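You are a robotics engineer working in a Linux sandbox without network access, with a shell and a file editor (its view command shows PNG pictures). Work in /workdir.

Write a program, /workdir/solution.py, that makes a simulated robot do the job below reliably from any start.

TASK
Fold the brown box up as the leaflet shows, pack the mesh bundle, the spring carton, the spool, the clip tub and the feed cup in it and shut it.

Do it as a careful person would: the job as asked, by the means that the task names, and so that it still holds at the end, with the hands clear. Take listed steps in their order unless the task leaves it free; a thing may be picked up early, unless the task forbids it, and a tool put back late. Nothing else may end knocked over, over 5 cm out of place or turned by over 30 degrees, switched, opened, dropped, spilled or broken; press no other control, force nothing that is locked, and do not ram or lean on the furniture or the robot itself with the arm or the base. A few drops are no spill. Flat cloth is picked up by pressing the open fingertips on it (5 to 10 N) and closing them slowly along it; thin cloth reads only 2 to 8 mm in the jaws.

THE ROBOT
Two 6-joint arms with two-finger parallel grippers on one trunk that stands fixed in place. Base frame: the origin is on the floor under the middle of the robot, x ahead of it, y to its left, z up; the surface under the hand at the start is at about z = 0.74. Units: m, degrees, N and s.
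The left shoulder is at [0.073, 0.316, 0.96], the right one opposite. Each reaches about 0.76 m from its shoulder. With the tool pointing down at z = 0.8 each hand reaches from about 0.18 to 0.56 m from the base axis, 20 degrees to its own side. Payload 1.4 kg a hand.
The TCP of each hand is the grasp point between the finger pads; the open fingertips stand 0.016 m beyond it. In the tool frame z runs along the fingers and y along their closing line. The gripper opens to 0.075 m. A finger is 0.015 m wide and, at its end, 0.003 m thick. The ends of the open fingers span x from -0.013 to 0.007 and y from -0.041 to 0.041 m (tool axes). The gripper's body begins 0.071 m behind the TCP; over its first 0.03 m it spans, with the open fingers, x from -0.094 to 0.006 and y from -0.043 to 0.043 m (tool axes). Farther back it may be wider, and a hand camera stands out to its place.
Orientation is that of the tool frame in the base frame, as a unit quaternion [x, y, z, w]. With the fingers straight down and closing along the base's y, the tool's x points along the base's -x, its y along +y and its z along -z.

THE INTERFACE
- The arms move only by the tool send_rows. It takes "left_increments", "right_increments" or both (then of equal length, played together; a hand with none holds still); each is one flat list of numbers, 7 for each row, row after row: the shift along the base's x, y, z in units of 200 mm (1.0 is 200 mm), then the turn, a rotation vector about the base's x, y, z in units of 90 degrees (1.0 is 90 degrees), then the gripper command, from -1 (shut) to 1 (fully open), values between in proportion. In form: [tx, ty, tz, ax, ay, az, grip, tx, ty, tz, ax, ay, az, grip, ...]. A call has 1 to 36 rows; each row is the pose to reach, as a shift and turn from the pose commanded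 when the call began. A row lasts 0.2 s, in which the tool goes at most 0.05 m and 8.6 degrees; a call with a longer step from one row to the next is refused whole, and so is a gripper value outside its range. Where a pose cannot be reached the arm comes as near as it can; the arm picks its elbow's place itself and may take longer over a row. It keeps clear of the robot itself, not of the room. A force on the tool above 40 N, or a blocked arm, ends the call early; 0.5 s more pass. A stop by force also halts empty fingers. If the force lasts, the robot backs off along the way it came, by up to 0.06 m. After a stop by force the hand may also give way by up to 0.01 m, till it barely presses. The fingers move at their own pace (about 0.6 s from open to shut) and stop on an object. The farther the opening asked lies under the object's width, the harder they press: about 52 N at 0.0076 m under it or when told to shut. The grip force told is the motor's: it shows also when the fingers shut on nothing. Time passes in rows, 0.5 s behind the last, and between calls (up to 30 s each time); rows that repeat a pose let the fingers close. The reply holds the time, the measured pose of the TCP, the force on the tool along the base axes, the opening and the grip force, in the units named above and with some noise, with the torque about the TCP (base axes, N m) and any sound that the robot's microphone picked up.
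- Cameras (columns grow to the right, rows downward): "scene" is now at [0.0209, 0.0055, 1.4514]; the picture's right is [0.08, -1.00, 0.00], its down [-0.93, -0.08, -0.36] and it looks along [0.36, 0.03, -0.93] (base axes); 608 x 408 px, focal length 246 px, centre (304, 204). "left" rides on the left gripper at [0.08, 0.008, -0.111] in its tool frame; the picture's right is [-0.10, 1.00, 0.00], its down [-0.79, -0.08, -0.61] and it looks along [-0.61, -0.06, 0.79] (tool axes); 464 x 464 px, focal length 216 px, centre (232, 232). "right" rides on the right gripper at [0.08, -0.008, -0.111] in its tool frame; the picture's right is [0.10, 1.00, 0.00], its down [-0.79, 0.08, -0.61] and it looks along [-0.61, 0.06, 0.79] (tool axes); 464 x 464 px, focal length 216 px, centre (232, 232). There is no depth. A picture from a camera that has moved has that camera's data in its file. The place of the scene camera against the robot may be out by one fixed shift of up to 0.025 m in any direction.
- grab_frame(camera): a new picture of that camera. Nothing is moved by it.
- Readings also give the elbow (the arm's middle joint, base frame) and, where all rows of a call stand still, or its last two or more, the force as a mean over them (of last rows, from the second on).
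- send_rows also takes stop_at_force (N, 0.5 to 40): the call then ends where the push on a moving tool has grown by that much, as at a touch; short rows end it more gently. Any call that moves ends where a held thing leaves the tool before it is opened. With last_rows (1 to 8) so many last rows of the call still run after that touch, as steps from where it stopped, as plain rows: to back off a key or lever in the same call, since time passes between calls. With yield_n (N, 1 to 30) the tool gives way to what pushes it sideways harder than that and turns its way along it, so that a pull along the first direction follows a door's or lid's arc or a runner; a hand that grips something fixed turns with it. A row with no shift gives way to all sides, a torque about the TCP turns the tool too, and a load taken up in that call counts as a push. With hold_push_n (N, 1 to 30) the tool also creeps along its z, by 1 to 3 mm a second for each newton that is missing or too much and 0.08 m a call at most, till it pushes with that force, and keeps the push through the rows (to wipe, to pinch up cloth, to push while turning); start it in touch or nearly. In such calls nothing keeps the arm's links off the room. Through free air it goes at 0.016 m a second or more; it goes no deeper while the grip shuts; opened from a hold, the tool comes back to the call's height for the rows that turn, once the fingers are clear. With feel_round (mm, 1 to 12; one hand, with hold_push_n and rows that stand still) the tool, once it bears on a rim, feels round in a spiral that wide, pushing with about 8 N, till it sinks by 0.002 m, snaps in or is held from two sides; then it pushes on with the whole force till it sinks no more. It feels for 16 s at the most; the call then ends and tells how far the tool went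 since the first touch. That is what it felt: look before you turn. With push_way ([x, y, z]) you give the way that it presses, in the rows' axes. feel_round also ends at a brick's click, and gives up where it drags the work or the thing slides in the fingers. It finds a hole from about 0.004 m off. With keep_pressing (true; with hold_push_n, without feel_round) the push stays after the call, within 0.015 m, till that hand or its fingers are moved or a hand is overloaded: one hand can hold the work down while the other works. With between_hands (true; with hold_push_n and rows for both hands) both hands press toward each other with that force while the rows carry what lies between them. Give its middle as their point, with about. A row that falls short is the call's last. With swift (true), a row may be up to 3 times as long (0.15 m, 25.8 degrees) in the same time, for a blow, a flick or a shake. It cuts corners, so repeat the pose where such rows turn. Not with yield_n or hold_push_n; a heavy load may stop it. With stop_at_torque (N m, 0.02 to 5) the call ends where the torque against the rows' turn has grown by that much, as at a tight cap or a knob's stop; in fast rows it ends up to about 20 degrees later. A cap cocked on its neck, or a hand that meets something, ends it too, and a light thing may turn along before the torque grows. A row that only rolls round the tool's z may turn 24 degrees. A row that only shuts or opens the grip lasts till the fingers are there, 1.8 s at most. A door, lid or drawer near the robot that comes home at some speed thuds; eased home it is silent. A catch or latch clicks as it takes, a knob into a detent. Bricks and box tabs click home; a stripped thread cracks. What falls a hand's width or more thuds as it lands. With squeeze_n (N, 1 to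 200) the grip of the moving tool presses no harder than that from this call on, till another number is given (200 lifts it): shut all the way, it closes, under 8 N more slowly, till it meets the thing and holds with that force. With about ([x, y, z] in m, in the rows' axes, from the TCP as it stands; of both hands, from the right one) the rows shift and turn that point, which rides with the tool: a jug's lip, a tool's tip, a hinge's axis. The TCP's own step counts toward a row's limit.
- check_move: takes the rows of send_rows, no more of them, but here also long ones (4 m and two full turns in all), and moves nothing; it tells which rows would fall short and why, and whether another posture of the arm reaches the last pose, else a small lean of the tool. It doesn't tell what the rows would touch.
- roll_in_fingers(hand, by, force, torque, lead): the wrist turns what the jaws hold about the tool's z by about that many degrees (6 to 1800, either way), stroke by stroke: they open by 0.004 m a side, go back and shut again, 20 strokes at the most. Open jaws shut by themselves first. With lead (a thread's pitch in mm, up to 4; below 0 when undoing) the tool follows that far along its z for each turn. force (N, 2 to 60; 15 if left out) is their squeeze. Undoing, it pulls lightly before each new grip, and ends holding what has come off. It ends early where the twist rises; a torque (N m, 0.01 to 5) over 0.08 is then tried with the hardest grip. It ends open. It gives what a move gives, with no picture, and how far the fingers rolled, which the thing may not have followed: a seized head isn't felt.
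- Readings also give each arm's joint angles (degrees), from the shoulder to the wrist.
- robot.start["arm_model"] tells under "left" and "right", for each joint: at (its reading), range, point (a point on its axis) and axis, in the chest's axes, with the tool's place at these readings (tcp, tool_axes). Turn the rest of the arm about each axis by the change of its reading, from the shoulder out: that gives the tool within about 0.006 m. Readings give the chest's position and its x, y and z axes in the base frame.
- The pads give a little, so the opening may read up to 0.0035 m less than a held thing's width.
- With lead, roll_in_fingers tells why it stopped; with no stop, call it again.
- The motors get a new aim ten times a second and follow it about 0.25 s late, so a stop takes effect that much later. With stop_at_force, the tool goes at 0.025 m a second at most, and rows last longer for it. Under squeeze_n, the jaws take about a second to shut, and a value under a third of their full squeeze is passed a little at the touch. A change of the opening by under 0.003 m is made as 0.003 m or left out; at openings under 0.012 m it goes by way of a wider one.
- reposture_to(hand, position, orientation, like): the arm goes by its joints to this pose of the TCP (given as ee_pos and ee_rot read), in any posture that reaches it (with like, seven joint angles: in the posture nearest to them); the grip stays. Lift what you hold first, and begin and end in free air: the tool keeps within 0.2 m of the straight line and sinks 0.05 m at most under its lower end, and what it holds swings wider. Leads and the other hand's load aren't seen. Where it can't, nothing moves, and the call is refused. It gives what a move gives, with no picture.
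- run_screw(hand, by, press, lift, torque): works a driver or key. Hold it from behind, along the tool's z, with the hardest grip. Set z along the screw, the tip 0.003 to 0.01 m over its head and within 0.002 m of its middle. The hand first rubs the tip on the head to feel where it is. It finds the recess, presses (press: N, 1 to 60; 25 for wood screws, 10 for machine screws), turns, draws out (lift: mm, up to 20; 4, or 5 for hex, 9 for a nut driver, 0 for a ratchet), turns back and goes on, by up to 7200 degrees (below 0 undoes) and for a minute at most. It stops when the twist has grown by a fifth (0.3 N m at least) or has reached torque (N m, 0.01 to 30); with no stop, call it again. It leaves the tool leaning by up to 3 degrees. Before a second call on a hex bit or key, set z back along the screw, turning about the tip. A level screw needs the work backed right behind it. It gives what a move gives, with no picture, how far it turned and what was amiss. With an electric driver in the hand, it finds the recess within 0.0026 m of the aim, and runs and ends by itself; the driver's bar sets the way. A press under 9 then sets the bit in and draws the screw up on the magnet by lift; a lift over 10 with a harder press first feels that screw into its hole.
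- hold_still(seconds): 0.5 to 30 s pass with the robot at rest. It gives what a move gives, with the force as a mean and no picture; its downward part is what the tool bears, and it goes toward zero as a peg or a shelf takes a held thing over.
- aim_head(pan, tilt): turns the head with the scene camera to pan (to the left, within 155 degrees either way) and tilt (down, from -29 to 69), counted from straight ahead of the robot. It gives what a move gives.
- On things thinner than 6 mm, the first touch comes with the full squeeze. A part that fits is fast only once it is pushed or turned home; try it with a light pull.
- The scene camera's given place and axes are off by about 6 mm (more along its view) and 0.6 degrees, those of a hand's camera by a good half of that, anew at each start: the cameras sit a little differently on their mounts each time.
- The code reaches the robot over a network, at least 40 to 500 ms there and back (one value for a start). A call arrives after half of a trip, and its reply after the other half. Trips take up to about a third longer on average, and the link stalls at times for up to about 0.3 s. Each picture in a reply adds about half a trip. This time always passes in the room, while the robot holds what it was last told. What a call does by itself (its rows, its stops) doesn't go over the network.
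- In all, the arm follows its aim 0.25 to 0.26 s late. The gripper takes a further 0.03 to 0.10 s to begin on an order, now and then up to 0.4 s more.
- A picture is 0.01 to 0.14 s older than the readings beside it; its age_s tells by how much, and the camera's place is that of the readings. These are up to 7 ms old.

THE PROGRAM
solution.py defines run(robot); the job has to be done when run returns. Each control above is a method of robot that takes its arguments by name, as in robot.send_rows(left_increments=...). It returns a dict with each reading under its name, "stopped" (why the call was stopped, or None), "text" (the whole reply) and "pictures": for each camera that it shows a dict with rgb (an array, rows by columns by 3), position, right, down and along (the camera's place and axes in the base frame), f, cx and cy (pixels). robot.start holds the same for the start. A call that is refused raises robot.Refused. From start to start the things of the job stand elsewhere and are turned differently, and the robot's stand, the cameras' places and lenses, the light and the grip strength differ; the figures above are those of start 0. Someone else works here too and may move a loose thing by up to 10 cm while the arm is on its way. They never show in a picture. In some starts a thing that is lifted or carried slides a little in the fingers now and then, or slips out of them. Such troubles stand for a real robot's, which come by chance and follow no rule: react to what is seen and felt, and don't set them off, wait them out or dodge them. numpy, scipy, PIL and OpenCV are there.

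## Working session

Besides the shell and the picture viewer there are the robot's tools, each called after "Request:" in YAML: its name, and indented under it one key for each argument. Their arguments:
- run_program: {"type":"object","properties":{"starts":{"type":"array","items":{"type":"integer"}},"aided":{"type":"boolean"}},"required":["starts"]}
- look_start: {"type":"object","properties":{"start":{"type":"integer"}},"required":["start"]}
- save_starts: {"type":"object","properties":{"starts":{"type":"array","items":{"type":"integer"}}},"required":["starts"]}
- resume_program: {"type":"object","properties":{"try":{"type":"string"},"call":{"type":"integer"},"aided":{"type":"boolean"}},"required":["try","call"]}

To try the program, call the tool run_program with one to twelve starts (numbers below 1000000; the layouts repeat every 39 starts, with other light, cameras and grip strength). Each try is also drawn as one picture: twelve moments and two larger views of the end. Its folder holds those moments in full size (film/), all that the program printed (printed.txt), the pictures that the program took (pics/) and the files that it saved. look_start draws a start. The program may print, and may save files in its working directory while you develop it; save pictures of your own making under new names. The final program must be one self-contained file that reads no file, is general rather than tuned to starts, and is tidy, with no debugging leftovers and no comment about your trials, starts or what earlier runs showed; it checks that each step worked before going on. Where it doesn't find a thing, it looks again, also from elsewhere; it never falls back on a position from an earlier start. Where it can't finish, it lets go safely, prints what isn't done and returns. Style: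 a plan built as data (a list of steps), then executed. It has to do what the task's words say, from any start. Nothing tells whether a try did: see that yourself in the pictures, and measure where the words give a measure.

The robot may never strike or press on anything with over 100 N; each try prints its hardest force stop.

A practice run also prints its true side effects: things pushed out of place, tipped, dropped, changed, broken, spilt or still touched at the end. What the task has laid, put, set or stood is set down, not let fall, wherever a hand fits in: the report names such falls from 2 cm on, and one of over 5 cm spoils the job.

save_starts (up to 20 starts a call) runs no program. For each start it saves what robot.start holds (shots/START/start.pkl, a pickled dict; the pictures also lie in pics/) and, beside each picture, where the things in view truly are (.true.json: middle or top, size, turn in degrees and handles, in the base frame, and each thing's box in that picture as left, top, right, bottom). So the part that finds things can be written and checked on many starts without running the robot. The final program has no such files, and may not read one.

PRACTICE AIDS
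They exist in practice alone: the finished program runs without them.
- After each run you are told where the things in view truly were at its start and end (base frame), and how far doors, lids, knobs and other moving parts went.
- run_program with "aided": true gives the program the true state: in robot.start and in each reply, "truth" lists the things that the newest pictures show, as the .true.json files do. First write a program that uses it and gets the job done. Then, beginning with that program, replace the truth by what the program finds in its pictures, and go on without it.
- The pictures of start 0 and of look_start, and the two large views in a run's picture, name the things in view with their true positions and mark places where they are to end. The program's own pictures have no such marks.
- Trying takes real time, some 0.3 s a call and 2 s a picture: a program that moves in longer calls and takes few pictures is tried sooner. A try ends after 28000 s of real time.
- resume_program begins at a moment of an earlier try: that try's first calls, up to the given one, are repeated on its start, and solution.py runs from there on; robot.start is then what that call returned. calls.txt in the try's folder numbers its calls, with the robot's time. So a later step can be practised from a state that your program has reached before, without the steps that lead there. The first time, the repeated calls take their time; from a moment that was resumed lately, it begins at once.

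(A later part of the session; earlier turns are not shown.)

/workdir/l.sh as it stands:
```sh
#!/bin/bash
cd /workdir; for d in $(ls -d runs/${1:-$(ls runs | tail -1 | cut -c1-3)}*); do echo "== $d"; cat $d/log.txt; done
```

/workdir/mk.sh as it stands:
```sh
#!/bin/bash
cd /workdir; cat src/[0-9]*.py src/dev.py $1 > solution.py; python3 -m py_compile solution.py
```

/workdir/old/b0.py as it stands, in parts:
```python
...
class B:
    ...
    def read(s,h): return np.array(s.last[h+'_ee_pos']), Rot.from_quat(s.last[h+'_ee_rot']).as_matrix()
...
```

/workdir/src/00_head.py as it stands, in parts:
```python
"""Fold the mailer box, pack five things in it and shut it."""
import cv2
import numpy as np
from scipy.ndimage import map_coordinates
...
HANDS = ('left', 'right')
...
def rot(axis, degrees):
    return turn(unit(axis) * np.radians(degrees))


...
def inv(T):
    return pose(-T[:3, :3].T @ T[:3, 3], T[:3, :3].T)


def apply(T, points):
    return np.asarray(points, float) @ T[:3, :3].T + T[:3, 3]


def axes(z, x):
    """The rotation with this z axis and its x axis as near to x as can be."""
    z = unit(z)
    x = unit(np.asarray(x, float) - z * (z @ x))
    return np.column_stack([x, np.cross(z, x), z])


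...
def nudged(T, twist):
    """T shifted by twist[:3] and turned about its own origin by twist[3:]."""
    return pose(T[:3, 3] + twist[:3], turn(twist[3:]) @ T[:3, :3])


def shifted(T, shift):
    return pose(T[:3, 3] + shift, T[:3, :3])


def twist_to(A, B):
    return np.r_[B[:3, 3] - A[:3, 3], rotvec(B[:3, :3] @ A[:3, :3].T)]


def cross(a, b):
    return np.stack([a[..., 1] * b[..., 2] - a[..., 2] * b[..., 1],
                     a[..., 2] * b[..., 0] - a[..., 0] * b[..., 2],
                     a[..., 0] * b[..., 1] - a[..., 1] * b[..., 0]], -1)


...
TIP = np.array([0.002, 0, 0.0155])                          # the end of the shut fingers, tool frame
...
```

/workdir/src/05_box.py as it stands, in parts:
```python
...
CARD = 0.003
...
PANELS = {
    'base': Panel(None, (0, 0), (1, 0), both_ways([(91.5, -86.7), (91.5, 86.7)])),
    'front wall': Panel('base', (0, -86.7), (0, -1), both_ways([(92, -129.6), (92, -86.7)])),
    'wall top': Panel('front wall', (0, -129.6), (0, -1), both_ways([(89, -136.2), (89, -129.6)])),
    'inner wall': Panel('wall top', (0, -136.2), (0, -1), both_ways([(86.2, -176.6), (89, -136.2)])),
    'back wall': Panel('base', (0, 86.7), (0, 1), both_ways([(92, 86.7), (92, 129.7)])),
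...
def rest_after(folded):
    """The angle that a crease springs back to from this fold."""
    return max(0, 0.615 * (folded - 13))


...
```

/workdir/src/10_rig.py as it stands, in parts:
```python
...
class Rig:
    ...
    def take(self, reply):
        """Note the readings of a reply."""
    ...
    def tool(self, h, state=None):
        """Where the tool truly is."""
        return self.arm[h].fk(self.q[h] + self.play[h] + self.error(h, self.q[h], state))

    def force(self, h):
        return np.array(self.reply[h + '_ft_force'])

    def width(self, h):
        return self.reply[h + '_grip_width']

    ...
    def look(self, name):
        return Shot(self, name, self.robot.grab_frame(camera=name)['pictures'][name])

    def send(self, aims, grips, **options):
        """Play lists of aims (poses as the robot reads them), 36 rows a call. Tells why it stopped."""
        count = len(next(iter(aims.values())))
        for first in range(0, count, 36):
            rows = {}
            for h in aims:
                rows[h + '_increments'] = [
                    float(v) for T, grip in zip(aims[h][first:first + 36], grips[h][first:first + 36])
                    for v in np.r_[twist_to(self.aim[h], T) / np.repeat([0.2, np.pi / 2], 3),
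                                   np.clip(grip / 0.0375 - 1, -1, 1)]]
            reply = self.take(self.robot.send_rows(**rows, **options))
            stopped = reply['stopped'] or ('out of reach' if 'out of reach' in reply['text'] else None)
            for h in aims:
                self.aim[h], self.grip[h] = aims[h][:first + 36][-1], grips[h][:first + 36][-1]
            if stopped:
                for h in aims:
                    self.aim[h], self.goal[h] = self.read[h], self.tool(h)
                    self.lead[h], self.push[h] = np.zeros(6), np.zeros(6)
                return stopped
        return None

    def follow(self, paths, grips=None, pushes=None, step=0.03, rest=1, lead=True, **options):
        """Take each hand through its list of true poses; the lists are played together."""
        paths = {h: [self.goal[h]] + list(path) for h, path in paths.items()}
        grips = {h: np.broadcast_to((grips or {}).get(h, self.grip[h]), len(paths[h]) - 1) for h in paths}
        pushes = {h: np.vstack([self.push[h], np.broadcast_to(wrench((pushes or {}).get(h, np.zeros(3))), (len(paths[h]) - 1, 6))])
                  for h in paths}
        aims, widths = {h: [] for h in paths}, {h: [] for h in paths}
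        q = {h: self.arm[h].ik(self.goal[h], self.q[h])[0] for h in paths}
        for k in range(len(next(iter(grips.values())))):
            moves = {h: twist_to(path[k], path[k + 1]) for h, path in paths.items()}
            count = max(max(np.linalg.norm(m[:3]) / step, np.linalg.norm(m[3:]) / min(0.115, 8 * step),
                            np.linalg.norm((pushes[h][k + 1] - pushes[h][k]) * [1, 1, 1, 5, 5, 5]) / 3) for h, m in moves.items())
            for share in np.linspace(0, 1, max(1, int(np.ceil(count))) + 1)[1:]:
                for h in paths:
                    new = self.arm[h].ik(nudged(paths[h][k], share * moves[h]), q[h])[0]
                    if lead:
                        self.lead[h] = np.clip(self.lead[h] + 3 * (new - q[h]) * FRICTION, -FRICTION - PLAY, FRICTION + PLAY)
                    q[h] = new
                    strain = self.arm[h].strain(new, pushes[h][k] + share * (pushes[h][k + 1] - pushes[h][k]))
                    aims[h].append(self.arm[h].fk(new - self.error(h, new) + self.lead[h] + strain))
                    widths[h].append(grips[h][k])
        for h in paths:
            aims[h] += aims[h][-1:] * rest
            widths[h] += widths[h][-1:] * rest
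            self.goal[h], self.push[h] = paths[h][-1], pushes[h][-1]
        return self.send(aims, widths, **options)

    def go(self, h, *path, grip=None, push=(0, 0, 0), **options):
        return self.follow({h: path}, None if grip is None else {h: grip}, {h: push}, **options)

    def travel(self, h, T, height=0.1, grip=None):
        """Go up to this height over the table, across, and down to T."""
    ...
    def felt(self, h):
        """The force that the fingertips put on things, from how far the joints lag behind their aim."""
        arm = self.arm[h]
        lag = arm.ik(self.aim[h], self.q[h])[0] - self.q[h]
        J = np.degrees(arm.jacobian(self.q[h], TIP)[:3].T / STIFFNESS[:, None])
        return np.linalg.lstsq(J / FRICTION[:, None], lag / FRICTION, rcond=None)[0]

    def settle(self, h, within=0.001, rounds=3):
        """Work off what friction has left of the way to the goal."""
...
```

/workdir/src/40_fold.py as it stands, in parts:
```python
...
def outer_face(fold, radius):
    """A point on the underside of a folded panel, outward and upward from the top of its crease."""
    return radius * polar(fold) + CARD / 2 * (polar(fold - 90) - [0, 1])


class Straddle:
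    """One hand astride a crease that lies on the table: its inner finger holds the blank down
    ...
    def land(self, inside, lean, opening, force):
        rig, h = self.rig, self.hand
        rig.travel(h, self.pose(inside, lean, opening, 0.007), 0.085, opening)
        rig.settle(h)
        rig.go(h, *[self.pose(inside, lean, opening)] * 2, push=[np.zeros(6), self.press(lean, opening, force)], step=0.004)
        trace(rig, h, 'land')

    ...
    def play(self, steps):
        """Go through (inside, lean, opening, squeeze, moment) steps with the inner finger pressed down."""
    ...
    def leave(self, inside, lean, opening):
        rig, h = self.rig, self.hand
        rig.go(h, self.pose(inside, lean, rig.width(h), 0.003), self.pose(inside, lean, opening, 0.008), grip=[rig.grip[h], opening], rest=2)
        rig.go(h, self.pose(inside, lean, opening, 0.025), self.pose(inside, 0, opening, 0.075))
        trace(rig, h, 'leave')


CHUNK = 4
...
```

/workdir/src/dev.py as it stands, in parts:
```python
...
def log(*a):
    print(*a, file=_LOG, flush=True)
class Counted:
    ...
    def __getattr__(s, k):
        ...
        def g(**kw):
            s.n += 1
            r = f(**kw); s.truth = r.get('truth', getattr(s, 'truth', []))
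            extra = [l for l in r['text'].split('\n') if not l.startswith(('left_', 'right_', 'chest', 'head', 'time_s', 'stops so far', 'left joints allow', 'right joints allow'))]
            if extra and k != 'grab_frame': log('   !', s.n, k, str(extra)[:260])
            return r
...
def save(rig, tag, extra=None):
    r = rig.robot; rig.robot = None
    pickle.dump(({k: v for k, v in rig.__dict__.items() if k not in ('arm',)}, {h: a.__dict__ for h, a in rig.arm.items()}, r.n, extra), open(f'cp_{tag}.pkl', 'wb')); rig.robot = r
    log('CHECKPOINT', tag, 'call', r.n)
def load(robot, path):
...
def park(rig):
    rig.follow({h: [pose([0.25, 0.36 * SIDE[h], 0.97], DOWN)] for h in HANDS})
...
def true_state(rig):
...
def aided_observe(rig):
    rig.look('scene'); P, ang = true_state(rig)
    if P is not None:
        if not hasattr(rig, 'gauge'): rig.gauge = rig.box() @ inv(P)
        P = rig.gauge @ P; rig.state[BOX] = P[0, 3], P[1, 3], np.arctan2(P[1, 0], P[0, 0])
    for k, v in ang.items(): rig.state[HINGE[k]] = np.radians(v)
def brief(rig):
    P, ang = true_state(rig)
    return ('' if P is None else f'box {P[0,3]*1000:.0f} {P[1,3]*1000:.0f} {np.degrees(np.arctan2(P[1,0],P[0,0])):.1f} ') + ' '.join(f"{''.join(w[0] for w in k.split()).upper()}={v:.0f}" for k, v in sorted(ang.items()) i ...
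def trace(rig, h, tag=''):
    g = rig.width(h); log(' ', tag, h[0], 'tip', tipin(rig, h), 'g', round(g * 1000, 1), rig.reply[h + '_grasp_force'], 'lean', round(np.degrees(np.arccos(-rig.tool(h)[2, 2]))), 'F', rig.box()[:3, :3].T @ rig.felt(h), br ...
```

```bash
cd /workdir; ./l.sh
```

```text
== runs/024_start25
right side left 1 10.66470602459583
  land l tip [114.4   2.9   2.2] g 56.6 0.1 lean 3 F [  0.9  -0.8 -16.7] box 378 141 -178.4 
  close l tip [113.1   3.6   2. ] g 44.8 7.9 lean 3 F [  0.6  -0.9 -18.1] box 378 141 -178.3 
  [ 3.  8. 45.  2. 20.] l tip [112.4   3.3   6.1] g 44.2 13.7 lean 9 F [  3.4  -0.7 -22.2] box 378 141 -178.3 RS=13
  [ 3. 24. 45.  2. 20.] l tip [109.2   4.1  11.2] g 43.2 7.3 lean 24 F [  2.7  -0.3 -18.8] box 378 141 -178.3 RS=30
  [ 3. 40. 44.  2. 20.] l tip [103.3   3.7  14.1] g 40.6 0.0 lean 40 F [  2.   -0.1 -18.1] box 378 141 -178.3 RS=16
  back l tip [119.1   3.4   1.7] g 54.7 0.1 lean 3 F [  0.6  -0.5 -14.2] box 378 141 -178.3 RS=16
  close l tip [115.1   3.8   2.2] g 41.3 8.0 lean 2 F [  0.   -1.2 -16.1] box 376 141 -178.2 RS=17
  [ 3.  8. 41.  2. 20.] l tip [114.2   3.6   6.2] g 40.0 10.0 lean 10 F [  2.8  -0.9 -21.9] box 376 141 -178.2 RS=30
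  [ 3. 24. 41.  2. 20.] l tip [110.9   4.   10.5] g 39.4 6.7 lean 25 F [  2.2  -0.4 -18.1] box 376 141 -178.2 RS=46
  [ 3. 40. 41.  2. 20.] l tip [106.3   3.4  13.4] g 38.7 1.4 lean 40 F [  0.9  -0.2 -16.7] box 376 141 -178.2 RS=62
  back l tip [122.3   2.7   2.1] g 55.4 0.1 lean 2 F [  0.2  -0.7 -14.2] box 376 141 -178.2 RS=29
  close l tip [114.8   3.4   2.5] g 36.2 5.0 lean 2 F [ -0.3  -1.6 -17.8] box 375 141 -178.3 RS=29
  [ 3.  8. 36.  2. 20.] l tip [113.3   3.2   6.3] g 35.2 16.9 lean 10 F [  2.5  -0.9 -21.7] box 375 141 -178.3 RS=43
   ! 45 send_rows ['stopped in row 6 (left hand): the held thing left the tool; the commanded pose is now the measured one']
  [ 3. 24. 36.  2. 20.] l tip [112.4   1.8  13.8] g 33.0 4.6 lean 26 F [0. 0. 0.] box 373 142 -178.2 RS=61
  leave l tip [115.1   1.6  73.3] g 57.0 0.1 lean 1 F [0.6 0.3 5.3] box 383 142 -178.8 RS=32
CHECKPOINT rock call 48
  land l tip [91.7  5.   2.4] g 74.9 0.0 lean 2 F [  2.5  -0.1 -12.4] box 383 142 -178.8 RS=32
  close l tip [91.3  5.2  2.4] g 73.0 6.3 lean 1 F [  2.4  -0.4 -15.3] box 383 142 -178.7 RS=34
  [35.  9. 71.  2. 15.] l tip [88.8  4.8  7.3] g 68.8 0.0 lean 8 F [  4.6  -0.6 -21.5] box 383 142 -178.7 RS=51
  [35. 21. 64.  0. 15.] l tip [83.2  5.5 13. ] g 63.7 0.1 lean 20 F [  3.8  -0.5 -19.6] box 383 142 -178.7 RS=70
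  [35. 29. 50.  1. 10.] l tip [78.   6.3 13.1] g 48.0 0.0 lean 29 F [  2.2  -0.6 -18.1] box 386 141 -178.8 RS=89
  [35. 34. 30.  1. 10.] l tip [70.7  6.   8.9] g 28.8 0.0 lean 34 F [  1.2  -0.8 -18.5] box 386 141 -178.8 RS=116
  [35. 32. 19.  1. 10.] l tip [68.5  6.   5.9] g 18.6 2.5 lean 33 F [  0.4  -1.5 -19.2] box 386 141 -178.8 RS=132
  [35. 19. 14.  1. 10.] l tip [74.9  5.5  4.7] g 14.7 5.5 lean 21 F [ -0.1  -1.4 -18.6] box 386 141 -178.8 RS=133
  leave l tip [92.1  1.1 73.3] g 74.9 0.1 lean 1 F [0.8 0.3 5.9] box 401 144 -179.8 RS=73
CHECKPOINT over call 63
```

```bash
cd /workdir; cat > e.py <<'EOF'
def run(robot):
    rig = load(robot,'024*/cp_over.pkl'); aided_observe(rig)
    name='right side'; L=PANELS[name].length; grip=Straddle(rig,name); inside=0.052
    grip.land(inside,0,0.075,15)
    steps=[(inside,l,0.075,0,0) for l in (8,16,24)]
    for fold in np.linspace(85,175,13):
        tip=outer_face(fold,0.03)+[inside,0]
        steps.append((inside,np.degrees(np.arctan2(tip[1],tip[0])),np.linalg.norm(tip),0,0.1))
    global CHUNK; CHUNK=2
    grip.play(steps)
    rig.look('right'); rig.look('left')
    grip.leave(inside,steps[-1][1],0.075)
EOF
./mk.sh e.py
```

```text
(no output)
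```

Request:
resume_program:
  try: "024_start25"
  call: 63
  aided: true

```text
start 25: the program ran to its end; ended at 135 s after 18 calls; force stops 0; side effects: none; picture: runs/025_start25/film.png
truly, at the start (base frame, m): brown box middle [0.378, 0.141, 0.741], turned -178.0 degrees; mesh bundle middle [0.301, 0.398, 0.75], turned -98.0 degrees; brown box inside top [0.379, 0.139, 0.743], turned -178.0 degrees; spring carton middle [0.365, -0.343, 0.753], turned -99.0 degrees; spool middle [0.402, 0.428, 0.752], turned 62.0 degrees; clip tub middle [0.54, 0.387, 0.754], turned -44.0 degrees; feed cup middle [0.518, -0.258, 0.755], turned 28.0 degrees; brown box wall top middle [0.375, 0.274, 0.741], turned to -0.0 degrees (shut 90.0, open 0.0); brown box inner wall middle [0.374, 0.299, 0.741], turned to 0.0 degrees (shut 90.0, open 0.0); brown box front wall middle [0.376, 0.249, 0.741], turned to -0.0 degrees (shut 90.0, open 0.0); brown box right front ear middle [0.263, 0.248, 0.741], turned to -0.0 degrees (shut 90.0, open 0.0); brown box right side middle [0.265, 0.138, 0.741], turned to 0.0 degrees (shut 90.0, open 0.0); brown box left front ear middle [0.488, 0.254, 0.741], turned to -0.0 degrees (shut 90.0, open 0.0); brown box left side middle [0.492, 0.144, 0.741], turned to 0.0 degrees (shut 90.0, open 0.0); brown box lid flap middle [0.387, -0.169, 0.741], turned to 0.0 degrees (shut 90.0, open 0.0); brown box back wall middle [0.381, 0.033, 0.741], turned to -0.0 degrees (shut 90.0, open 0.0)
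truly, at the end (base frame, m): brown box middle [0.418, 0.144, 0.742], turned 179.0 degrees; mesh bundle middle [0.301, 0.398, 0.75], turned -98.0 degrees; brown box inside top [0.418, 0.143, 0.743], turned 179.0 degrees; spring carton middle [0.365, -0.343, 0.753], turned -99.0 degrees; spool middle [0.402, 0.428, 0.752], turned 62.0 degrees; feed cup middle [0.518, -0.258, 0.755], turned 28.0 degrees; brown box right side middle [0.322, 0.146, 0.763], turned to 79.3 degrees (shut 90.0, open 0.0); brown box right back ear middle [0.32, 0.038, 0.762], turned to -1.3 degrees (shut 90.0, open 0.0); brown box right front ear middle [0.323, 0.256, 0.762], turned to -1.3 degrees (shut 90.0, open 0.0); brown box back wall middle [0.416, 0.036, 0.742], turned to -0.0 degrees (shut 90.0, open 0.0); brown box front wall middle [0.419, 0.253, 0.742], turned to 0.2 degrees (shut 90.0, open 0.0); brown box wall top middle [0.419, 0.277, 0.742], turned to -0.1 degrees (shut 90.0, open 0.0); brown box inner wall middle [0.42, 0.302, 0.742], turned to -0.0 degrees (shut 90.0, open 0.0); brown box left side middle [0.531, 0.143, 0.742], turned to 0.3 degrees (shut 90.0, open 0.0); brown box right lid wing middle [0.311, -0.068, 0.742], turned to 0.2 degrees (shut 90.0, open 0.0); brown box lid middle [0.415, -0.067, 0.741], turned to 0.0 degrees (shut 90.0, open 0.0)
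truly, parts that move: brown box wall top turns from 90 (shut) to 0 (open) degrees: -0 at the start, -0.1 to -0 on the way, -0.1 at the end; brown box inner wall turns from 90 (shut) to 0 (open) degrees: 0 at the start, 0 to 0 on the way, -0 at the end; brown box front wall turns from 90 (shut) to 0 (open) degrees: -0 at the start, -0 to 0.3 on the way, 0.2 at the end; brown box right front ear turns from 90 (shut) to 0 (open) degrees: -0 at the start, -8.9 to -0 on the way, -1.3 at the end; brown box right side turns from 90 (shut) to 0 (open) degrees: 0 at the start, 0 to 138.6 on the way, 79.3 at the end; brown box left front ear turns from 90 (shut) to 0 (open) degrees: -0 at the start, -0 to 0.3 on the way, 0.3 at the end; brown box left side turns from 90 (shut) to 0 (open) degrees: 0 at the start, 0 to 0.3 on the way, 0.3 at the end; brown box lid flap turns from 90 (shut) to 0 (open) degrees: 0 at the start, 0 to 0 on the way, 0 at the end
```

```bash
cd /workdir; ./l.sh
```

```text
== runs/025_start25
  land l tip [76.6  0.6  2.7] g 74.6 0.0 lean 0 F [  2.6  -0.  -17.3] box 401 144 -179.8 RS=73
  [52. 16. 75.  0.  0.] l tip [73.8  0.7 11.8] g 74.2 0.0 lean 15 F [  4.   -0.1 -20.1] box 401 144 -179.8 RS=74
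  [52. 27. 63.  0. 10.] l tip [65.8  1.4 14.9] g 62.4 0.0 lean 26 F [  3.6  -0.1 -19. ] box 401 144 -179.6 RS=96
  [52. 30. 56.  0. 10.] l tip [61.8  1.7 14.6] g 55.0 0.2 lean 30 F [  3.1  -0.2 -18.9] box 401 144 -179.6 RS=107
  [52. 33. 48.  0. 10.] l tip [58.2  2.  13.4] g 47.7 0.0 lean 32 F [  2.8  -0.2 -19. ] box 401 144 -179.6 RS=117
  [52. 34. 41.  0. 10.] l tip [55.5  2.1 11.5] g 40.3 0.1 lean 33 F [  2.5  -0.3 -19.2] box 401 144 -179.6 RS=128
  [52. 31. 33.  0. 10.] l tip [55.   2.4  9.4] g 33.9 2.5 lean 31 F [  1.3  -0.7 -18.9] box 401 144 -179.6 RBE=-6 RFE=-6 RS=138
  [52. 23. 26.  0. 10.] l tip [62.8  1.   7.1] g 27.2 3.6 lean 26 F [  0.6  -0.8 -19.2] box 401 144 -179.6 RBE=-9 RFE=-9 RS=139
  [52.  7. 22.  0. 10.] l tip [74.5 -0.1  4.1] g 23.0 4.3 lean 12 F [ -0.3  -1.2 -19.5] box 401 144 -179.6 RBE=-3 RFE=-3 RS=135
  leave l tip [76.7  1.1 72.7] g 74.9 0.0 lean 1 F [ 1.1 -0.   5.6] box 418 144 179.2 RS=79
```

```bash
cd /workdir
cat > src/40_fold.py <<'EOF'


# ---------------------------------------------------------------- folding

PRESS = 20          # newtons on the finger that holds the blank down
STEEP = 33          # degrees from which closing jaws fold a panel on instead of jamming it


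def polar(degrees):
    return np.array([np.cos(np.radians(degrees)), np.sin(np.radians(degrees))])


def bearing(v):
    return np.degrees(np.arctan2(v[1], v[0]))


def outer_face(fold, radius):
    """A point on the underside of a folded panel, outward and upward from the top of its crease."""
    return radius * polar(fold) + CARD / 2 * (polar(fold - 90) - [0, 1])


class Straddle:
    """One hand astride a crease that lies on the table: its inner finger holds the blank down
    while its outer finger works the panel."""

    def __init__(self, rig, name, along=0.0):
        self.rig = rig
        panel, box = PANELS[name], rig.box()
        self.out, self.axis = box[:3, :3] @ panel.out, box[:3, :3] @ panel.axis
        self.anchor = apply(box, panel.crease * [1, 1, 0]) + along * self.axis + 0.002 * Z
        choices = []
        for self.hand in HANDS:
            for self.way in (1, -1):
                room = rig.arm[self.hand].room([self.pose(lean, 0.045) for lean in (0, 20, 40)])
                choices.append((room, self.hand, self.way))
        self.room, self.hand, self.way = max(choices)

    def pose(self, lean, opening, height=0.0):
        """The hand leaning inward, with its inner fingertip over the anchor."""
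        tilt = rot(self.axis, lean)
        R = tilt @ axes(-Z, self.way * self.axis)
        return pose(self.anchor + height * Z + opening / 2 * tilt @ self.out - R @ TIP, R)

    def press(self, lean, opening, force, moment=0.0):
        lever = -opening / 2 * rot(self.axis, lean) @ self.out
        return np.r_[-force * Z, np.cross(lever, -force * Z) + moment * self.axis]

    def land(self, inside, lean, opening, height=0.085):
        rig, h = self.rig, self.hand
        self.anchor -= inside * self.out
        rig.travel(h, self.pose(lean, opening, 0.007), height, opening)
        rig.settle(h)
        rig.go(h, *[self.pose(lean, opening)] * 2, push=[np.zeros(6), self.press(lean, opening, 11)], step=0.004)
        trace(rig, h, 'land')

    def find_edge(self, lean, span):
        """Close the jaws gently on the panel's edge."""
        rig, h = self.rig, self.hand
        rig.go(h, self.pose(lean, span), push=self.press(lean, span, 13), grip=0, squeeze_n=6, rest=6)
        self.anchor += self.out * ((apply(rig.tool(h), TIP) - self.anchor) @ self.out - rig.width(h) / 2)
        trace(rig, h, 'close')
        return rig.width(h)

    def play(self, steps, force=PRESS):
        """Go through (lean, opening, squeeze, moment) steps with the inner finger pressed down."""
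        for k in range(0, len(steps), CHUNK):
            part = steps[k:k + CHUNK]
            stopped = self.rig.go(self.hand, *[self.pose(*s[:2]) for s in part], grip=[s[1] - s[2] for s in part],
                                  push=[self.press(s[0], s[1], force, s[3]) for s in part], step=0.012, rest=2,
                                  loose=True, squeeze_n=200)
            trace(self.rig, self.hand, np.round(np.multiply(part[-1], [1, 1000, 1000, 100])))
            if stopped:
                return stopped

    def let_go(self, lean, opening, upright=0.0):
        """Open the jaws and stand the hand up, with the blank still held."""
        widths = np.linspace(self.rig.width(self.hand), opening, 4)[1:]
        return self.play([(lean, w, 0, 0) for w in widths] + [((lean + upright) / 2, opening, 0, 0), (upright, opening, 0, 0)], 15)

    def leave(self):
        rig, h = self.rig, self.hand
        rig.go(h, rig.goal[h], shifted(rig.goal[h], 0.01 * Z), shifted(rig.goal[h], 0.075 * Z))
        trace(rig, h, 'leave')

    def rock(self, length, angle):
        """Pinch the panel between edge and crease and rock the hand till the panel stays steep."""
        first = -3.5
        last = max([30] + [lean for lean in (35, 40, 45) if self.rig.arm[self.hand].room([self.pose(lean, length)]) > 8])
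        self.land(0.006, first, length + 0.014)
        for stroke in range(6):
            edge = outer_face(angle - first, length)[0]
            span = self.find_edge(first, edge + 0.002)
            if stroke:
                angle = np.clip(np.degrees(np.arccos(min(1, (span - 0.0005) / length))) + first, angle, rest_after(angle + last - first) + 3)
            if span < 0.55 * length or angle >= STEEP:
                break
            slack = 0 if stroke else np.clip(span - edge, 0, 0.01)
            self.play([(lean, span - slack * (1 - polar(lean)[0] + 0.2 * polar(lean)[1]), 0.0025, 0.2 * (lean > first))
                       for lean in np.linspace(first, last if stroke else min(last, 36), 10)])
            self.let_go(last if stroke else min(last, 36), length + 0.012, first)
        self.play([(0, span + 0.008, 0, 0)], 0)
        log('   rocked to', angle)
        return angle if span >= 0.55 * length else None

    def fold_over(self, length, angle, target, height):
        """Fold a steep panel on over the blank by closing the jaws on it as the hand leans."""
        edge = outer_face(angle, length)
        inside = min(0.069 - edge[0], length + 0.006)
        self.land(inside, 0, inside + edge[0] + 0.006, height)
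        inside = np.clip(self.find_edge(0, inside + edge[0]) - edge[0], inside - 0.008, inside + 0.004)
        steps = []
        for lean in np.arange(0, 34, 3):
            ahead = np.degrees(np.arcsin(min(1, (inside * polar(lean)[1] + edge[1] - 0.0001 * lean) / length)))
            steps.append((lean, (outer_face(lean + ahead, length) + [inside, 0]) @ polar(lean), max(0, 0.0025 - 0.0001 * lean), 0.15))
            if ahead > 47:
                break
        start, radius = lean + ahead, 0.58 * length
        leans = [lean, min(36, bearing(outer_face(125, radius) + [inside, 0]))]
        for fold in np.linspace(start, target, 14)[1:]:
            tip = outer_face(fold, radius) + [inside, 0]
            lean = np.interp(fold, [start, 115], leans) if fold < 125 else min(36, bearing(tip))
            if fold - lean < 90:
                opening = (outer_face(fold, length) + [inside, 0]) @ polar(lean)
            else:
                opening = tip @ polar(fold - 90) / (polar(lean) @ polar(fold - 90))
            steps.append((lean, opening, 0.001, 0.1))
        self.play(steps)
        self.let_go(max(lean, 20), min(0.075, inside + 0.6 * length))


CHUNK = 5


def fold_panel(rig, name, target):
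    grip, length, angle = Straddle(rig, name), PANELS[name].length, rig.angle(name)
    log(name, grip.hand, grip.way, grip.room)
    height = 0.085
    if angle < STEEP:
        angle, height = grip.rock(length, angle), 0.009
    if angle is not None and angle > STEEP - 4:
        grip.fold_over(length, angle, target, height)
    grip.leave()
EOF
python - <<'EOF'
s=open('src/10_rig.py').read()
a=s.index("    def send(self"); b=s.index("    def follow(self")
s=s[:a]+'''    def send(self, aims, grips, loose=False, **options):
        """Play lists of aims (poses as the robot reads them), 36 rows a call. Tells why it stopped.
        With loose, it goes on when the robot finds that something has left the fingers."""
        aims, grips = {h: list(aims[h]) for h in aims}, {h: list(grips[h]) for h in aims}
        while any(aims.values()):
            rows = {h + '_increments': [float(v) for T, grip in zip(aims[h][:36], grips[h]) for v in np.r_[
                twist_to(self.aim[h], T) / np.repeat([0.2, np.pi / 2], 3), np.clip(grip / 0.0375 - 1, -1, 1)]] for h in aims}
            reply = self.take(self.robot.send_rows(**rows, **options))
            stopped = reply['stopped'] or ('out of reach' if 'out of reach' in reply['text'] else None)
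            row = re.search(r'row (\\d+)', stopped or '')
            done = int(row.group(1)) - 1 if row else min(36, *map(len, aims.values())) - 1
            for h in aims:
                self.aim[h], self.grip[h] = self.read[h] if stopped else aims[h][done], grips[h][done]
            if stopped and not (loose and 'left the tool' in stopped):
                for h in aims:
                    self.goal[h], self.lead[h], self.push[h] = self.tool(h), np.zeros(6), np.zeros(6)
                return stopped
            for h in aims:
                back = [nudged(self.aim[h], k / 3 * twist_to(self.aim[h], aims[h][done])) for k in (1, 2, 3)] if stopped else []
                aims[h], grips[h] = back + aims[h][done + 1:], [grips[h][done]] * len(back) + grips[h][done + 1:]
        return None

'''+s[b:]
open('src/10_rig.py','w').write(s)
s=open('src/00_head.py').read()
s=s.replace("import cv2\n","import re\n\nimport cv2\n")
open('src/00_head.py','w').write(s)
s=open('src/dev.py').read()
s=s.replace("if extra and k != 'grab_frame': log('   !', s.n, k, str(extra)[:260])","if extra and k != 'grab_frame': log('   !', s.n, k, str(extra)[:200], '|', str(r.get('stopped'))[:40])")
open('src/dev.py','w').write(s)
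EOF
cat > e.py <<'EOF'
def run(robot):
    rig = load(robot,'024*/cp_over.pkl'); aided_observe(rig)
    park(rig)
    for name,t in (('right lid wing',165),('lid flap',170),('left side',134)):
        fold_panel(rig,name,t); park(rig); aided_observe(rig); save(rig,name.replace(' ',''))
        if rig.angle(name)<60: return
EOF
./mk.sh e.py
```

```text
(no output)
```

Request:
resume_program:
  try: "024_start25"
  call: 63
  aided: true

```text
start 25: the program ran to its end; ended at 197 s after 40 calls; force stops 0; side effects: none; picture: runs/026_start25/film.png
truly, at the start (base frame, m): brown box middle [0.378, 0.141, 0.741], turned -178.0 degrees; mesh bundle middle [0.301, 0.398, 0.75], turned -98.0 degrees; brown box inside top [0.379, 0.139, 0.743], turned -178.0 degrees; spring carton middle [0.365, -0.343, 0.753], turned -99.0 degrees; spool middle [0.402, 0.428, 0.752], turned 62.0 degrees; clip tub middle [0.54, 0.387, 0.754], turned -44.0 degrees; feed cup middle [0.518, -0.258, 0.755], turned 28.0 degrees; brown box wall top middle [0.375, 0.274, 0.741], turned to -0.0 degrees (shut 90.0, open 0.0); brown box inner wall middle [0.374, 0.299, 0.741], turned to 0.0 degrees (shut 90.0, open 0.0); brown box front wall middle [0.376, 0.249, 0.741], turned to -0.0 degrees (shut 90.0, open 0.0); brown box right front ear middle [0.263, 0.248, 0.741], turned to -0.0 degrees (shut 90.0, open 0.0); brown box right side middle [0.265, 0.138, 0.741], turned to 0.0 degrees (shut 90.0, open 0.0); brown box left front ear middle [0.488, 0.254, 0.741], turned to -0.0 degrees (shut 90.0, open 0.0); brown box left side middle [0.492, 0.144, 0.741], turned to 0.0 degrees (shut 90.0, open 0.0); brown box lid flap middle [0.387, -0.169, 0.741], turned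 to 0.0 degrees (shut 90.0, open 0.0); brown box back wall middle [0.381, 0.033, 0.741], turned to -0.0 degrees (shut 90.0, open 0.0)
truly, at the end (base frame, m): brown box middle [0.394, 0.145, 0.742], turned 180.0 degrees; mesh bundle middle [0.301, 0.398, 0.75], turned -98.0 degrees; brown box inside top [0.394, 0.143, 0.743], turned 180.0 degrees; spring carton middle [0.365, -0.343, 0.753], turned -99.0 degrees; spool middle [0.402, 0.428, 0.752], turned 62.0 degrees; clip tub middle [0.54, 0.387, 0.754], turned -44.0 degrees; feed cup middle [0.518, -0.258, 0.755], turned 28.0 degrees; brown box right front ear middle [0.297, 0.256, 0.762], turned to -0.5 degrees (shut 90.0, open 0.0); brown box inner wall middle [0.395, 0.303, 0.742], turned to -0.0 degrees (shut 90.0, open 0.0); brown box wall top middle [0.395, 0.278, 0.742], turned to -0.0 degrees (shut 90.0, open 0.0); brown box front wall middle [0.395, 0.253, 0.742], turned to 0.1 degrees (shut 90.0, open 0.0); brown box right side middle [0.296, 0.146, 0.762], turned to 73.1 degrees (shut 90.0, open 0.0); brown box lid flap middle [0.391, -0.165, 0.742], turned to 0.3 degrees (shut 90.0, open 0.0); brown box left front ear middle [0.508, 0.255, 0.742], turned to 0.1 degrees (shut 90.0, open 0.0); brown box right lid wing middle [0.289, -0.068, 0.742], turned to 0.1 degrees (shut 90.0, open 0.0); brown box right back ear middle [0.295, 0.038, 0.762], turned to -0.5 degrees (shut 90.0, open 0.0)
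truly, parts that move: brown box wall top turns from 90 (shut) to 0 (open) degrees: -0 at the start, -0 to -0 on the way, -0 at the end; brown box inner wall turns from 90 (shut) to 0 (open) degrees: 0 at the start, 0 to 0 on the way, -0 at the end; brown box front wall turns from 90 (shut) to 0 (open) degrees: -0 at the start, -0 to 0.1 on the way, 0.1 at the end; brown box right front ear turns from 90 (shut) to 0 (open) degrees: -0 at the start, -0.5 to -0 on the way, -0.5 at the end; brown box right side turns from 90 (shut) to 0 (open) degrees: 0 at the start, 0 to 73.4 on the way, 73.1 at the end; brown box left front ear turns from 90 (shut) to 0 (open) degrees: -0 at the start, -0 to 0.1 on the way, 0.1 at the end; brown box left side turns from 90 (shut) to 0 (open) degrees: 0 at the start, 0 to 0.3 on the way, 0.3 at the end; brown box lid flap turns from 90 (shut) to 0 (open) degrees: 0 at the start, 0 to 0.3 on the way, 0.3 at the end
```

```bash
cd /workdir; ./l.sh
```

```text
== runs/026_start25
right lid wing right -1 3.6957530381194346
  land r tip [107.3 214.5   0.3] g 48.6 0.0 lean 3 F [  1.   -0.2 -15. ] box 401 144 -179.9 RS=73
  close r tip [104.  213.9   0.1] g 37.8 4.5 lean 3 F [  0.7  -0.  -16.6] box 400 144 -179.9 RS=73
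  [11. 38.  2. 20.] r tip [101.9 214.6   3.2] g 34.6 0.0 lean 11 F [  3.   -0.7 -19.5] box 400 144 -179.9 RS=73
  [30. 37.  2. 20.] r tip [ 98.4 215.4   6.7] g 33.9 0.1 lean 30 F [  1.9  -1.1 -17.2] box 400 144 -179.9 RS=73
  [-4. 47.  0.  0.] r tip [109.9 213.3   0.2] g 47.4 0.1 lean 3 F [  1.1  -0.5 -14.7] box 400 144 -179.9 RS=73
  close r tip [107.3 213.6   0.6] g 34.2 7.8 lean 3 F [  0.2  -0.  -14.3] box 399 144 -180.0 RS=73
  [11. 34.  2. 20.] r tip [106.2 214.5   3.1] g 33.0 9.9 lean 11 F [  2.8  -0.6 -20. ] box 399 144 -180.0 RLW=14 RS=73
  [30. 34.  2. 20.] r tip [101.9 214.7   5.8] g 30.4 0.0 lean 30 F [  1.7  -1.2 -17.5] box 399 144 -179.9 RS=73
  [-4. 47.  0.  0.] r tip [114.7 213.5   0.1] g 47.0 0.1 lean 3 F [  1.2  -0.5 -14.1] box 399 144 -179.9 RS=73
  close r tip [110.2 213.4   0.8] g 30.7 8.9 lean 3 F [  0.4  -0.  -14.1] box 398 144 -179.9 RS=73
  [11. 31.  2. 20.] r tip [107.8 214.1   2.7] g 27.8 0.1 lean 11 F [  2.7  -0.7 -19.7] box 398 144 -179.9 RS=73
  [30. 31.  2. 20.] r tip [104.7 215.2   4.9] g 27.2 0.0 lean 29 F [  1.7  -1.1 -17.1] box 398 144 -179.9 RS=73
  [-4. 47.  0.  0.] r tip [118.6 213.1   0.1] g 46.7 0.4 lean 3 F [  1.2  -0.5 -14.3] box 398 144 -179.9 RS=73
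  close r tip [113.6 212.9   0.9] g 28.5 9.9 lean 3 F [  0.3   0.2 -15.2] box 397 144 179.7 RS=73
  [11. 28.  2. 20.] r tip [111.5 213.7   2.8] g 26.2 0.1 lean 11 F [  2.6  -0.6 -19.9] box 397 144 179.7 RS=73
  [30. 28.  2. 20.] r tip [108.4 214.5   4.9] g 25.9 0.1 lean 29 F [  1.5  -1.2 -17.2] box 397 144 179.7 RS=73
  [-4. 47.  0.  0.] r tip [123.7 212.9   0.3] g 47.4 0.1 lean 3 F [  1.1  -0.5 -14.6] box 397 144 179.7 RS=73
  close r tip [116.7 212.8   0.7] g 26.6 12.7 lean 3 F [  0.1   0.3 -15.9] box 396 144 179.3 RS=73
  [ 0. 35.  0.  0.] r tip [119.2 214.7   3. ] g 34.9 0.0 lean 0 F [ 0.3  0.1 -2.4] box 396 144 179.1 RS=73
   rocked to 33.9389264634888
  land r tip [102.2 214.5   1.6] g 74.9 0.1 lean 0 F [  1.9  -0.1 -14.7] box 397 144 179.9 RS=73
  close r tip [ 99.8 213.2   1.1] g 58.2 7.7 lean 0 F [  2.   -0.4 -16.4] box 396 144 179.8 RS=73
  [12. 58.  1. 15.] r tip [ 97.3 214.4   5.5] g 56.6 0.0 lean 12 F [  3.6  -0.7 -19.6] box 396 144 179.8 RS=73
  [26. 47.  1. 10.] r tip [ 89.7 214.6   8. ] g 45.1 0.0 lean 25 F [  2.   -1.  -17.1] box 395 145 -180.0 RS=73
  [36. 29.  1. 10.] r tip [ 80.5 215.4   4.9] g 27.2 0.0 lean 36 F [  0.7  -1.1 -17.5] box 394 145 179.8 RS=73
  [31. 15.  1. 10.] r tip [ 76.7 214.9   1.3] g 15.4 0.1 lean 31 F [  0.4  -0.5 -18.9] box 394 145 179.6 RS=73
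  [24. 13.  1. 10.] r tip [ 76.  214.5   0.6] g 11.8 0.0 lean 24 F [  0.5  -0.6 -18.4] box 394 145 179.6 RS=73
  [ 0. 52.  0.  0.] r tip [ 99.3 212.5   1. ] g 52.5 0.1 lean 1 F [  1.1  -0.2 -14.5] box 394 145 179.8 RS=73
  leave r tip [ 96.6 215.4  74.8] g 52.5 0.0 lean 1 F [ 0.1 -0.6  3.9] box 394 145 179.8 RS=73
CHECKPOINT rightlidwing call 103
```

```bash
cd /workdir; python - <<'EOF'
s=open('src/40_fold.py').read()
a=s.index("    def find_edge(self"); b=s.index("    def play(self")
s=s[:a]+'''    def find_edge(self, lean, span):
        """Close the jaws gently on the panel's edge."""
        rig, h = self.rig, self.hand
        rig.go(h, self.pose(lean, span), push=self.press(lean, span, 18), grip=0, squeeze_n=4, rest=6, loose=True)
        self.anchor += self.out * ((apply(rig.tool(h), TIP) - self.anchor) @ self.out - rig.width(h) / 2)
        trace(rig, h, 'close')
        return rig.width(h)

'''+s[b:]
a=s.index("    def rock(self"); b=s.index("    def fold_over(self")
s=s[:a]+'''    def rock(self, length, angle):
        """Pinch the panel between edge and crease and rock the hand till the panel stays steep."""
        rig, h = self.rig, self.hand
        first, inside, height = -np.degrees(CARD / length) - 0.5, 0.006, 0.085
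        most = max([30] + [lean for lean in (35, 40, 45) if rig.arm[h].room([self.pose(lean, length)]) > 8])
        for _ in range(8):
            edge = outer_face(angle - first, length)
            if height:
                self.land(inside, first, edge[0] + 0.016, height)
            span = self.find_edge(first, edge[0] + 0.005)
            slack, height = span - edge[0], 0.009
            inside = 0.006 - slack
            if span < 0.55 * length:
                return None
            if not (-0.003 if angle > 10 else 0.002) < slack < 0.01:
                self.play([(first, span + 0.008, 0, 0)], 10)
                continue
            last = most if angle > 10 else 30
            self.play([(lean, span, 0.004, 0.2 * (lean > first)) for lean in np.linspace(first, last, 7)], 27)
            rig.go(h, rig.goal[h], push=rig.push[h], grip=span - 0.012, squeeze_n=6, rest=3, loose=True)
            trace(rig, h, 'test')
            held = rig.width(h) > span - 0.0095
            inside = 0.006 - max(0, slack - (span - rig.width(h)))
            self.let_go(last, length + 0.016, first)
            if held:
                angle, inside = rest_after(angle + last - first), 0.004
            log('   held', held, angle)
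            if angle >= STEEP:
                break
        return angle

'''+s[b:]
s=s.replace("CHUNK = 5","CHUNK = 20")
s=s.replace("        rig.travel(h, self.pose(lean, opening, 0.007), height, opening)","        if height < 0.02:\n            rig.go(h, shifted(rig.goal[h], 0.007 * Z))\n        rig.travel(h, self.pose(lean, opening, 0.007), height, opening)")
open('src/40_fold.py','w').write(s)
s=open('src/dev.py').read()
s=s.replace("rig.felt(h), brief(rig))","rig.felt(h), round(np.linalg.norm(rig.force(h))), brief(rig))")
open('src/dev.py','w').write(s)
EOF
sed -i 's/^    park(rig)$/    park(rig); save(rig,"park")/' e.py; ./mk.sh e.py
```

```text
(no output)
```

Request:
resume_program:
  try: "024_start25"
  call: 63
  aided: true

```text
start 25: the program ran to its end; ended at 243 s after 71 calls; force stops 0; side effects: none; picture: runs/027_start25/film.png
truly, at the start (base frame, m): brown box middle [0.378, 0.141, 0.741], turned -178.0 degrees; mesh bundle middle [0.301, 0.398, 0.75], turned -98.0 degrees; brown box inside top [0.379, 0.139, 0.743], turned -178.0 degrees; spring carton middle [0.365, -0.343, 0.753], turned -99.0 degrees; spool middle [0.402, 0.428, 0.752], turned 62.0 degrees; clip tub middle [0.54, 0.387, 0.754], turned -44.0 degrees; feed cup middle [0.518, -0.258, 0.755], turned 28.0 degrees; brown box wall top middle [0.375, 0.274, 0.741], turned to -0.0 degrees (shut 90.0, open 0.0); brown box inner wall middle [0.374, 0.299, 0.741], turned to 0.0 degrees (shut 90.0, open 0.0); brown box front wall middle [0.376, 0.249, 0.741], turned to -0.0 degrees (shut 90.0, open 0.0); brown box right front ear middle [0.263, 0.248, 0.741], turned to -0.0 degrees (shut 90.0, open 0.0); brown box right side middle [0.265, 0.138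, 0.741], turned to 0.0 degrees (shut 90.0, open 0.0); brown box left front ear middle [0.488, 0.254, 0.741], turned to -0.0 degrees (shut 90.0, open 0.0); brown box left side middle [0.492, 0.144, 0.741], turned to 0.0 degrees (shut 90.0, open 0.0); brown box lid flap middle [0.387, -0.169, 0.741], turned to 0.0 degrees (shut 90.0, open 0.0); brown box back wall middle [0.381, 0.033, 0.741], turned to -0.0 degrees (shut 90.0, open 0.0)
truly, at the end (base frame, m): brown box middle [0.394, 0.143, 0.742], turned 179.0 degrees; mesh bundle middle [0.301, 0.398, 0.75], turned -98.0 degrees; brown box inside top [0.394, 0.141, 0.743], turned 179.0 degrees; spring carton middle [0.365, -0.343, 0.753], turned -99.0 degrees; spool middle [0.402, 0.428, 0.752], turned 62.0 degrees; clip tub middle [0.54, 0.387, 0.754], turned -44.0 degrees; feed cup middle [0.518, -0.258, 0.755], turned 28.0 degrees; brown box right front ear middle [0.298, 0.255, 0.762], turned to -0.5 degrees (shut 90.0, open 0.0); brown box inner wall middle [0.397, 0.3, 0.742], turned to -0.0 degrees (shut 90.0, open 0.0); brown box wall top middle [0.397, 0.276, 0.742], turned to -0.0 degrees (shut 90.0, open 0.0); brown box front wall middle [0.396, 0.251, 0.742], turned to 0.1 degrees (shut 90.0, open 0.0); brown box right side middle [0.297, 0.144, 0.762], turned to 73.1 degrees (shut 90.0, open 0.0); brown box lid flap middle [0.389, -0.167, 0.742], turned to 0.2 degrees (shut 90.0, open 0.0); brown box right lid wing middle [0.287, -0.07, 0.742], turned to 1.4 degrees (shut 90.0, open 0.0); brown box left front ear middle [0.509, 0.251, 0.742], turned to 0.1 degrees (shut 90.0, open 0.0); brown box lid middle [0.391, -0.069, 0.741], turned to 0.1 degrees (shut 90.0, open 0.0)
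truly, parts that move: brown box wall top turns from 90 (shut) to 0 (open) degrees: -0 at the start, -0 to -0 on the way, -0 at the end; brown box inner wall turns from 90 (shut) to 0 (open) degrees: 0 at the start, 0 to 0 on the way, -0 at the end; brown box front wall turns from 90 (shut) to 0 (open) degrees: -0 at the start, -0 to 0.1 on the way, 0.1 at the end; brown box right front ear turns from 90 (shut) to 0 (open) degrees: -0 at the start, -0.5 to -0 on the way, -0.5 at the end; brown box right side turns from 90 (shut) to 0 (open) degrees: 0 at the start, 0 to 73.4 on the way, 73.1 at the end; brown box left front ear turns from 90 (shut) to 0 (open) degrees: -0 at the start, -0 to 0.1 on the way, 0.1 at the end; brown box left side turns from 90 (shut) to 0 (open) degrees: 0 at the start, 0 to 0.3 on the way, 0.3 at the end; brown box lid flap turns from 90 (shut) to 0 (open) degrees: 0 at the start, 0 to 0.2 on the way, 0.2 at the end
```

```bash
cd /workdir; ./l.sh
```

```text
== runs/027_start25
CHECKPOINT park call 65
right lid wing right -1 3.6957530381194346
  land r tip [108.6 214.6   1.4] g 50.6 0.0 lean 5 F [  0.5  -0.  -16.6] 16 box 401 144 -179.9 RS=73
  close r tip [107.4 214.1  -0.2] g 30.1 3.9 lean 4 F [  0.6   0.  -22.5] 20 box 400 144 -179.9 RS=73
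  [-5. 38.  0.  0.] r tip [111.6 213.8   0.9] g 37.8 0.1 lean 5 F [ 0.9 -0.8 -8.8] 11 box 400 144 -179.9 RS=73
  land r tip [107.2 214.    1.5] g 50.9 0.1 lean 5 F [  0.    0.2 -15.4] 16 box 400 144 -179.9 RS=73
  close r tip [107.8 214.   -0.4] g 37.8 2.4 lean 3 F [  0.1   0.3 -22. ] 20 box 400 144 -179.9 RS=73
  [30. 38.  4. 20.] r tip [101.9 214.9   5.7] g 33.6 0.1 lean 30 F [  2.2  -1.4 -23.9] 27 box 399 144 179.9 RS=73
  test r tip [ 99.9 214.    3.8] g 25.3 0.1 lean 29 F [  2.2  -1.5 -23.4] 25 box 399 144 -180.0 RS=73
  [-5. 51.  0.  0.] r tip [116.9 212.8   0.7] g 50.9 0.0 lean 4 F [  0.7  -0.6 -14.4] 16 box 399 144 -180.0 RS=73
   held False 0.1
  land r tip [110.5 216.    1.5] g 51.2 0.0 lean 5 F [  0.5  -0.  -16.8] 17 box 399 144 -180.0 RS=73
  close r tip [108.9 216.8  -0.4] g 34.2 3.6 lean 4 F [  0.7  -0.2 -22.3] 20 box 398 144 179.9 RS=73
  [-5. 42.  0.  0.] r tip [108.9 216.2   1.6] g 41.6 0.1 lean 6 F [ 1.8 -1.4 -8.7] 11 box 400 144 -179.9 RS=73
  land r tip [110.8 214.8   1.7] g 50.9 0.0 lean 5 F [  0.4   0.2 -15.8] 16 box 400 144 -179.9 RS=73
  close r tip [108.6 215.3  -0.3] g 29.4 20.6 lean 4 F [  0.6   0.  -21.6] 21 box 399 144 -179.9 RS=73
  [-5. 37.  0.  0.] r tip [113.6 215.3   1.1] g 37.1 0.0 lean 4 F [ 0.4 -0.6 -9.1] 11 box 399 144 -180.0 RS=73
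  land r tip [108.2 215.8   1.8] g 51.2 0.1 lean 5 F [  0.5  -0.2 -16. ] 16 box 399 144 -180.0 RS=73
  close r tip [111.5 215.5  -0.2] g 42.2 3.8 lean 3 F [  0.3   0.1 -22.3] 21 box 398 144 179.9 RS=73
  [30. 42.  4. 20.] r tip [106.1 216.7   6.4] g 37.1 0.2 lean 30 F [  2.3  -1.5 -23.4] 25 box 397 143 179.8 RS=73
  test r tip [103.8 215.9   5. ] g 29.1 0.1 lean 29 F [  2.5  -1.6 -23. ] 26 box 397 143 179.7 RS=73
  [-5. 51.  0.  0.] r tip [119.2 214.7   1. ] g 50.2 0.1 lean 4 F [  0.8  -0.6 -14.5] 16 box 397 143 179.8 RS=73
   held False 0.1
  land r tip [111.4 214.5   1.5] g 50.6 0.0 lean 5 F [  0.1   0.2 -17.3] 15 box 397 143 179.8 RS=73
  close r tip [112.3 214.9  -0. ] g 33.3 20.7 lean 3 F [  0.2   0.1 -22.8] 21 box 396 143 179.2 RS=73
  [-5. 41.  0.  0.] r tip [116.6 214.2   1.4] g 41.3 0.1 lean 5 F [  0.7  -0.9 -10.5] 11 box 396 143 179.4 RS=73
  land r tip [115.3 215.1   1.5] g 50.2 0.0 lean 5 F [  0.    0.3 -17.1] 17 box 396 143 179.4 RS=73
  close r tip [114.2 215.2  -0.2] g 32.3 3.8 lean 4 F [  0.2   0.1 -22.9] 20 box 396 143 179.2 RS=73
  [-5. 40.  0.  0.] r tip [118.4 214.8   1.1] g 40.0 0.0 lean 5 F [ 0.8 -0.8 -8.9] 12 box 396 143 179.1 RS=73
  land r tip [113.6 213.3   1.7] g 50.9 0.0 lean 5 F [  0.2   0.2 -16. ] 15 box 396 143 179.1 RS=73
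  close r tip [115.  213.5  -0.2] g 38.7 3.8 lean 3 F [  0.1   0.2 -22. ] 20 box 395 143 179.1 RS=73
  [30. 39.  4. 20.] r tip [108.5 214.8   5.7] g 33.6 0.0 lean 30 F [  2.3  -1.4 -24. ] 25 box 395 143 179.0 RLW=2 RS=73
  test r tip [106.4 214.6   3.9] g 25.3 0.1 lean 29 F [  2.5  -1.4 -23.8] 26 box 394 143 179.1 RLW=2 RS=73
  [-5. 51.  0.  0.] r tip [123.6 212.8   0.8] g 50.9 0.0 lean 4 F [  0.6  -0.6 -14.9] 17 box 394 143 179.1 RS=73
   held False 0.1
  leave r tip [121.1 215.1  73. ] g 51.5 0.1 lean 5 F [ 0.5 -0.4  4.4] 2 box 394 143 179.1 RS=73
CHECKPOINT rightlidwing call 134
```

```bash
cd /workdir; python - <<'EOF'
s=open('src/dev.py').read()
a=s.index("def trace(")
s=s[:a]+'''def trace(rig, h, tag=''):
    g = rig.width(h); T = inv(rig.box()) @ rig.tool(h)
    P, _ = true_state(rig)
    if P is not None and hasattr(rig, 'gauge'): T = inv(rig.gauge @ P) @ rig.tool(h)
    a, b = (apply(T, TIP + [0, s * g / 2, 0]) * 1000 for s in (1, -1))
    log(' ', tag, h[0], a, b, 'g', round(g * 1000, 1), rig.reply[h + '_grasp_force'], 'roll', round(np.degrees(np.arcsin(T[2, 1])), 1), 'F', np.round(rig.box()[:3, :3].T @ rig.force(h)).astype(int), brief(rig))
'''
open('src/dev.py','w').write(s)
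EOF
cat > e.py <<'EOF'
def run(robot):
    rig = load(robot,'027*/cp_park.pkl'); aided_observe(rig)
    name='right lid wing'; L=PANELS[name].length
    g=Straddle(rig,name); h=g.hand
    g.land(0.008,-2.2,L+0.016)
    rig.go(h,g.pose(-2.6,L+0.008),push=g.press(0,L+0.008,22),rest=2); trace(rig,h,'press')
    rig.go(h,g.pose(-2.6,L+0.008),push=g.press(0,L+0.008,22),grip=0,squeeze_n=7,rest=6); trace(rig,h,'close')
    span=rig.width(h)
    for lean in (-5,-2,1,4,7,10,14,18,22,26,30):
        g.play([(lean,span,0.003,0.15*(lean>0))],27)
    g.let_go(30,L+0.016); g.leave()
EOF
./mk.sh e.py
```

```text
(no output)
```

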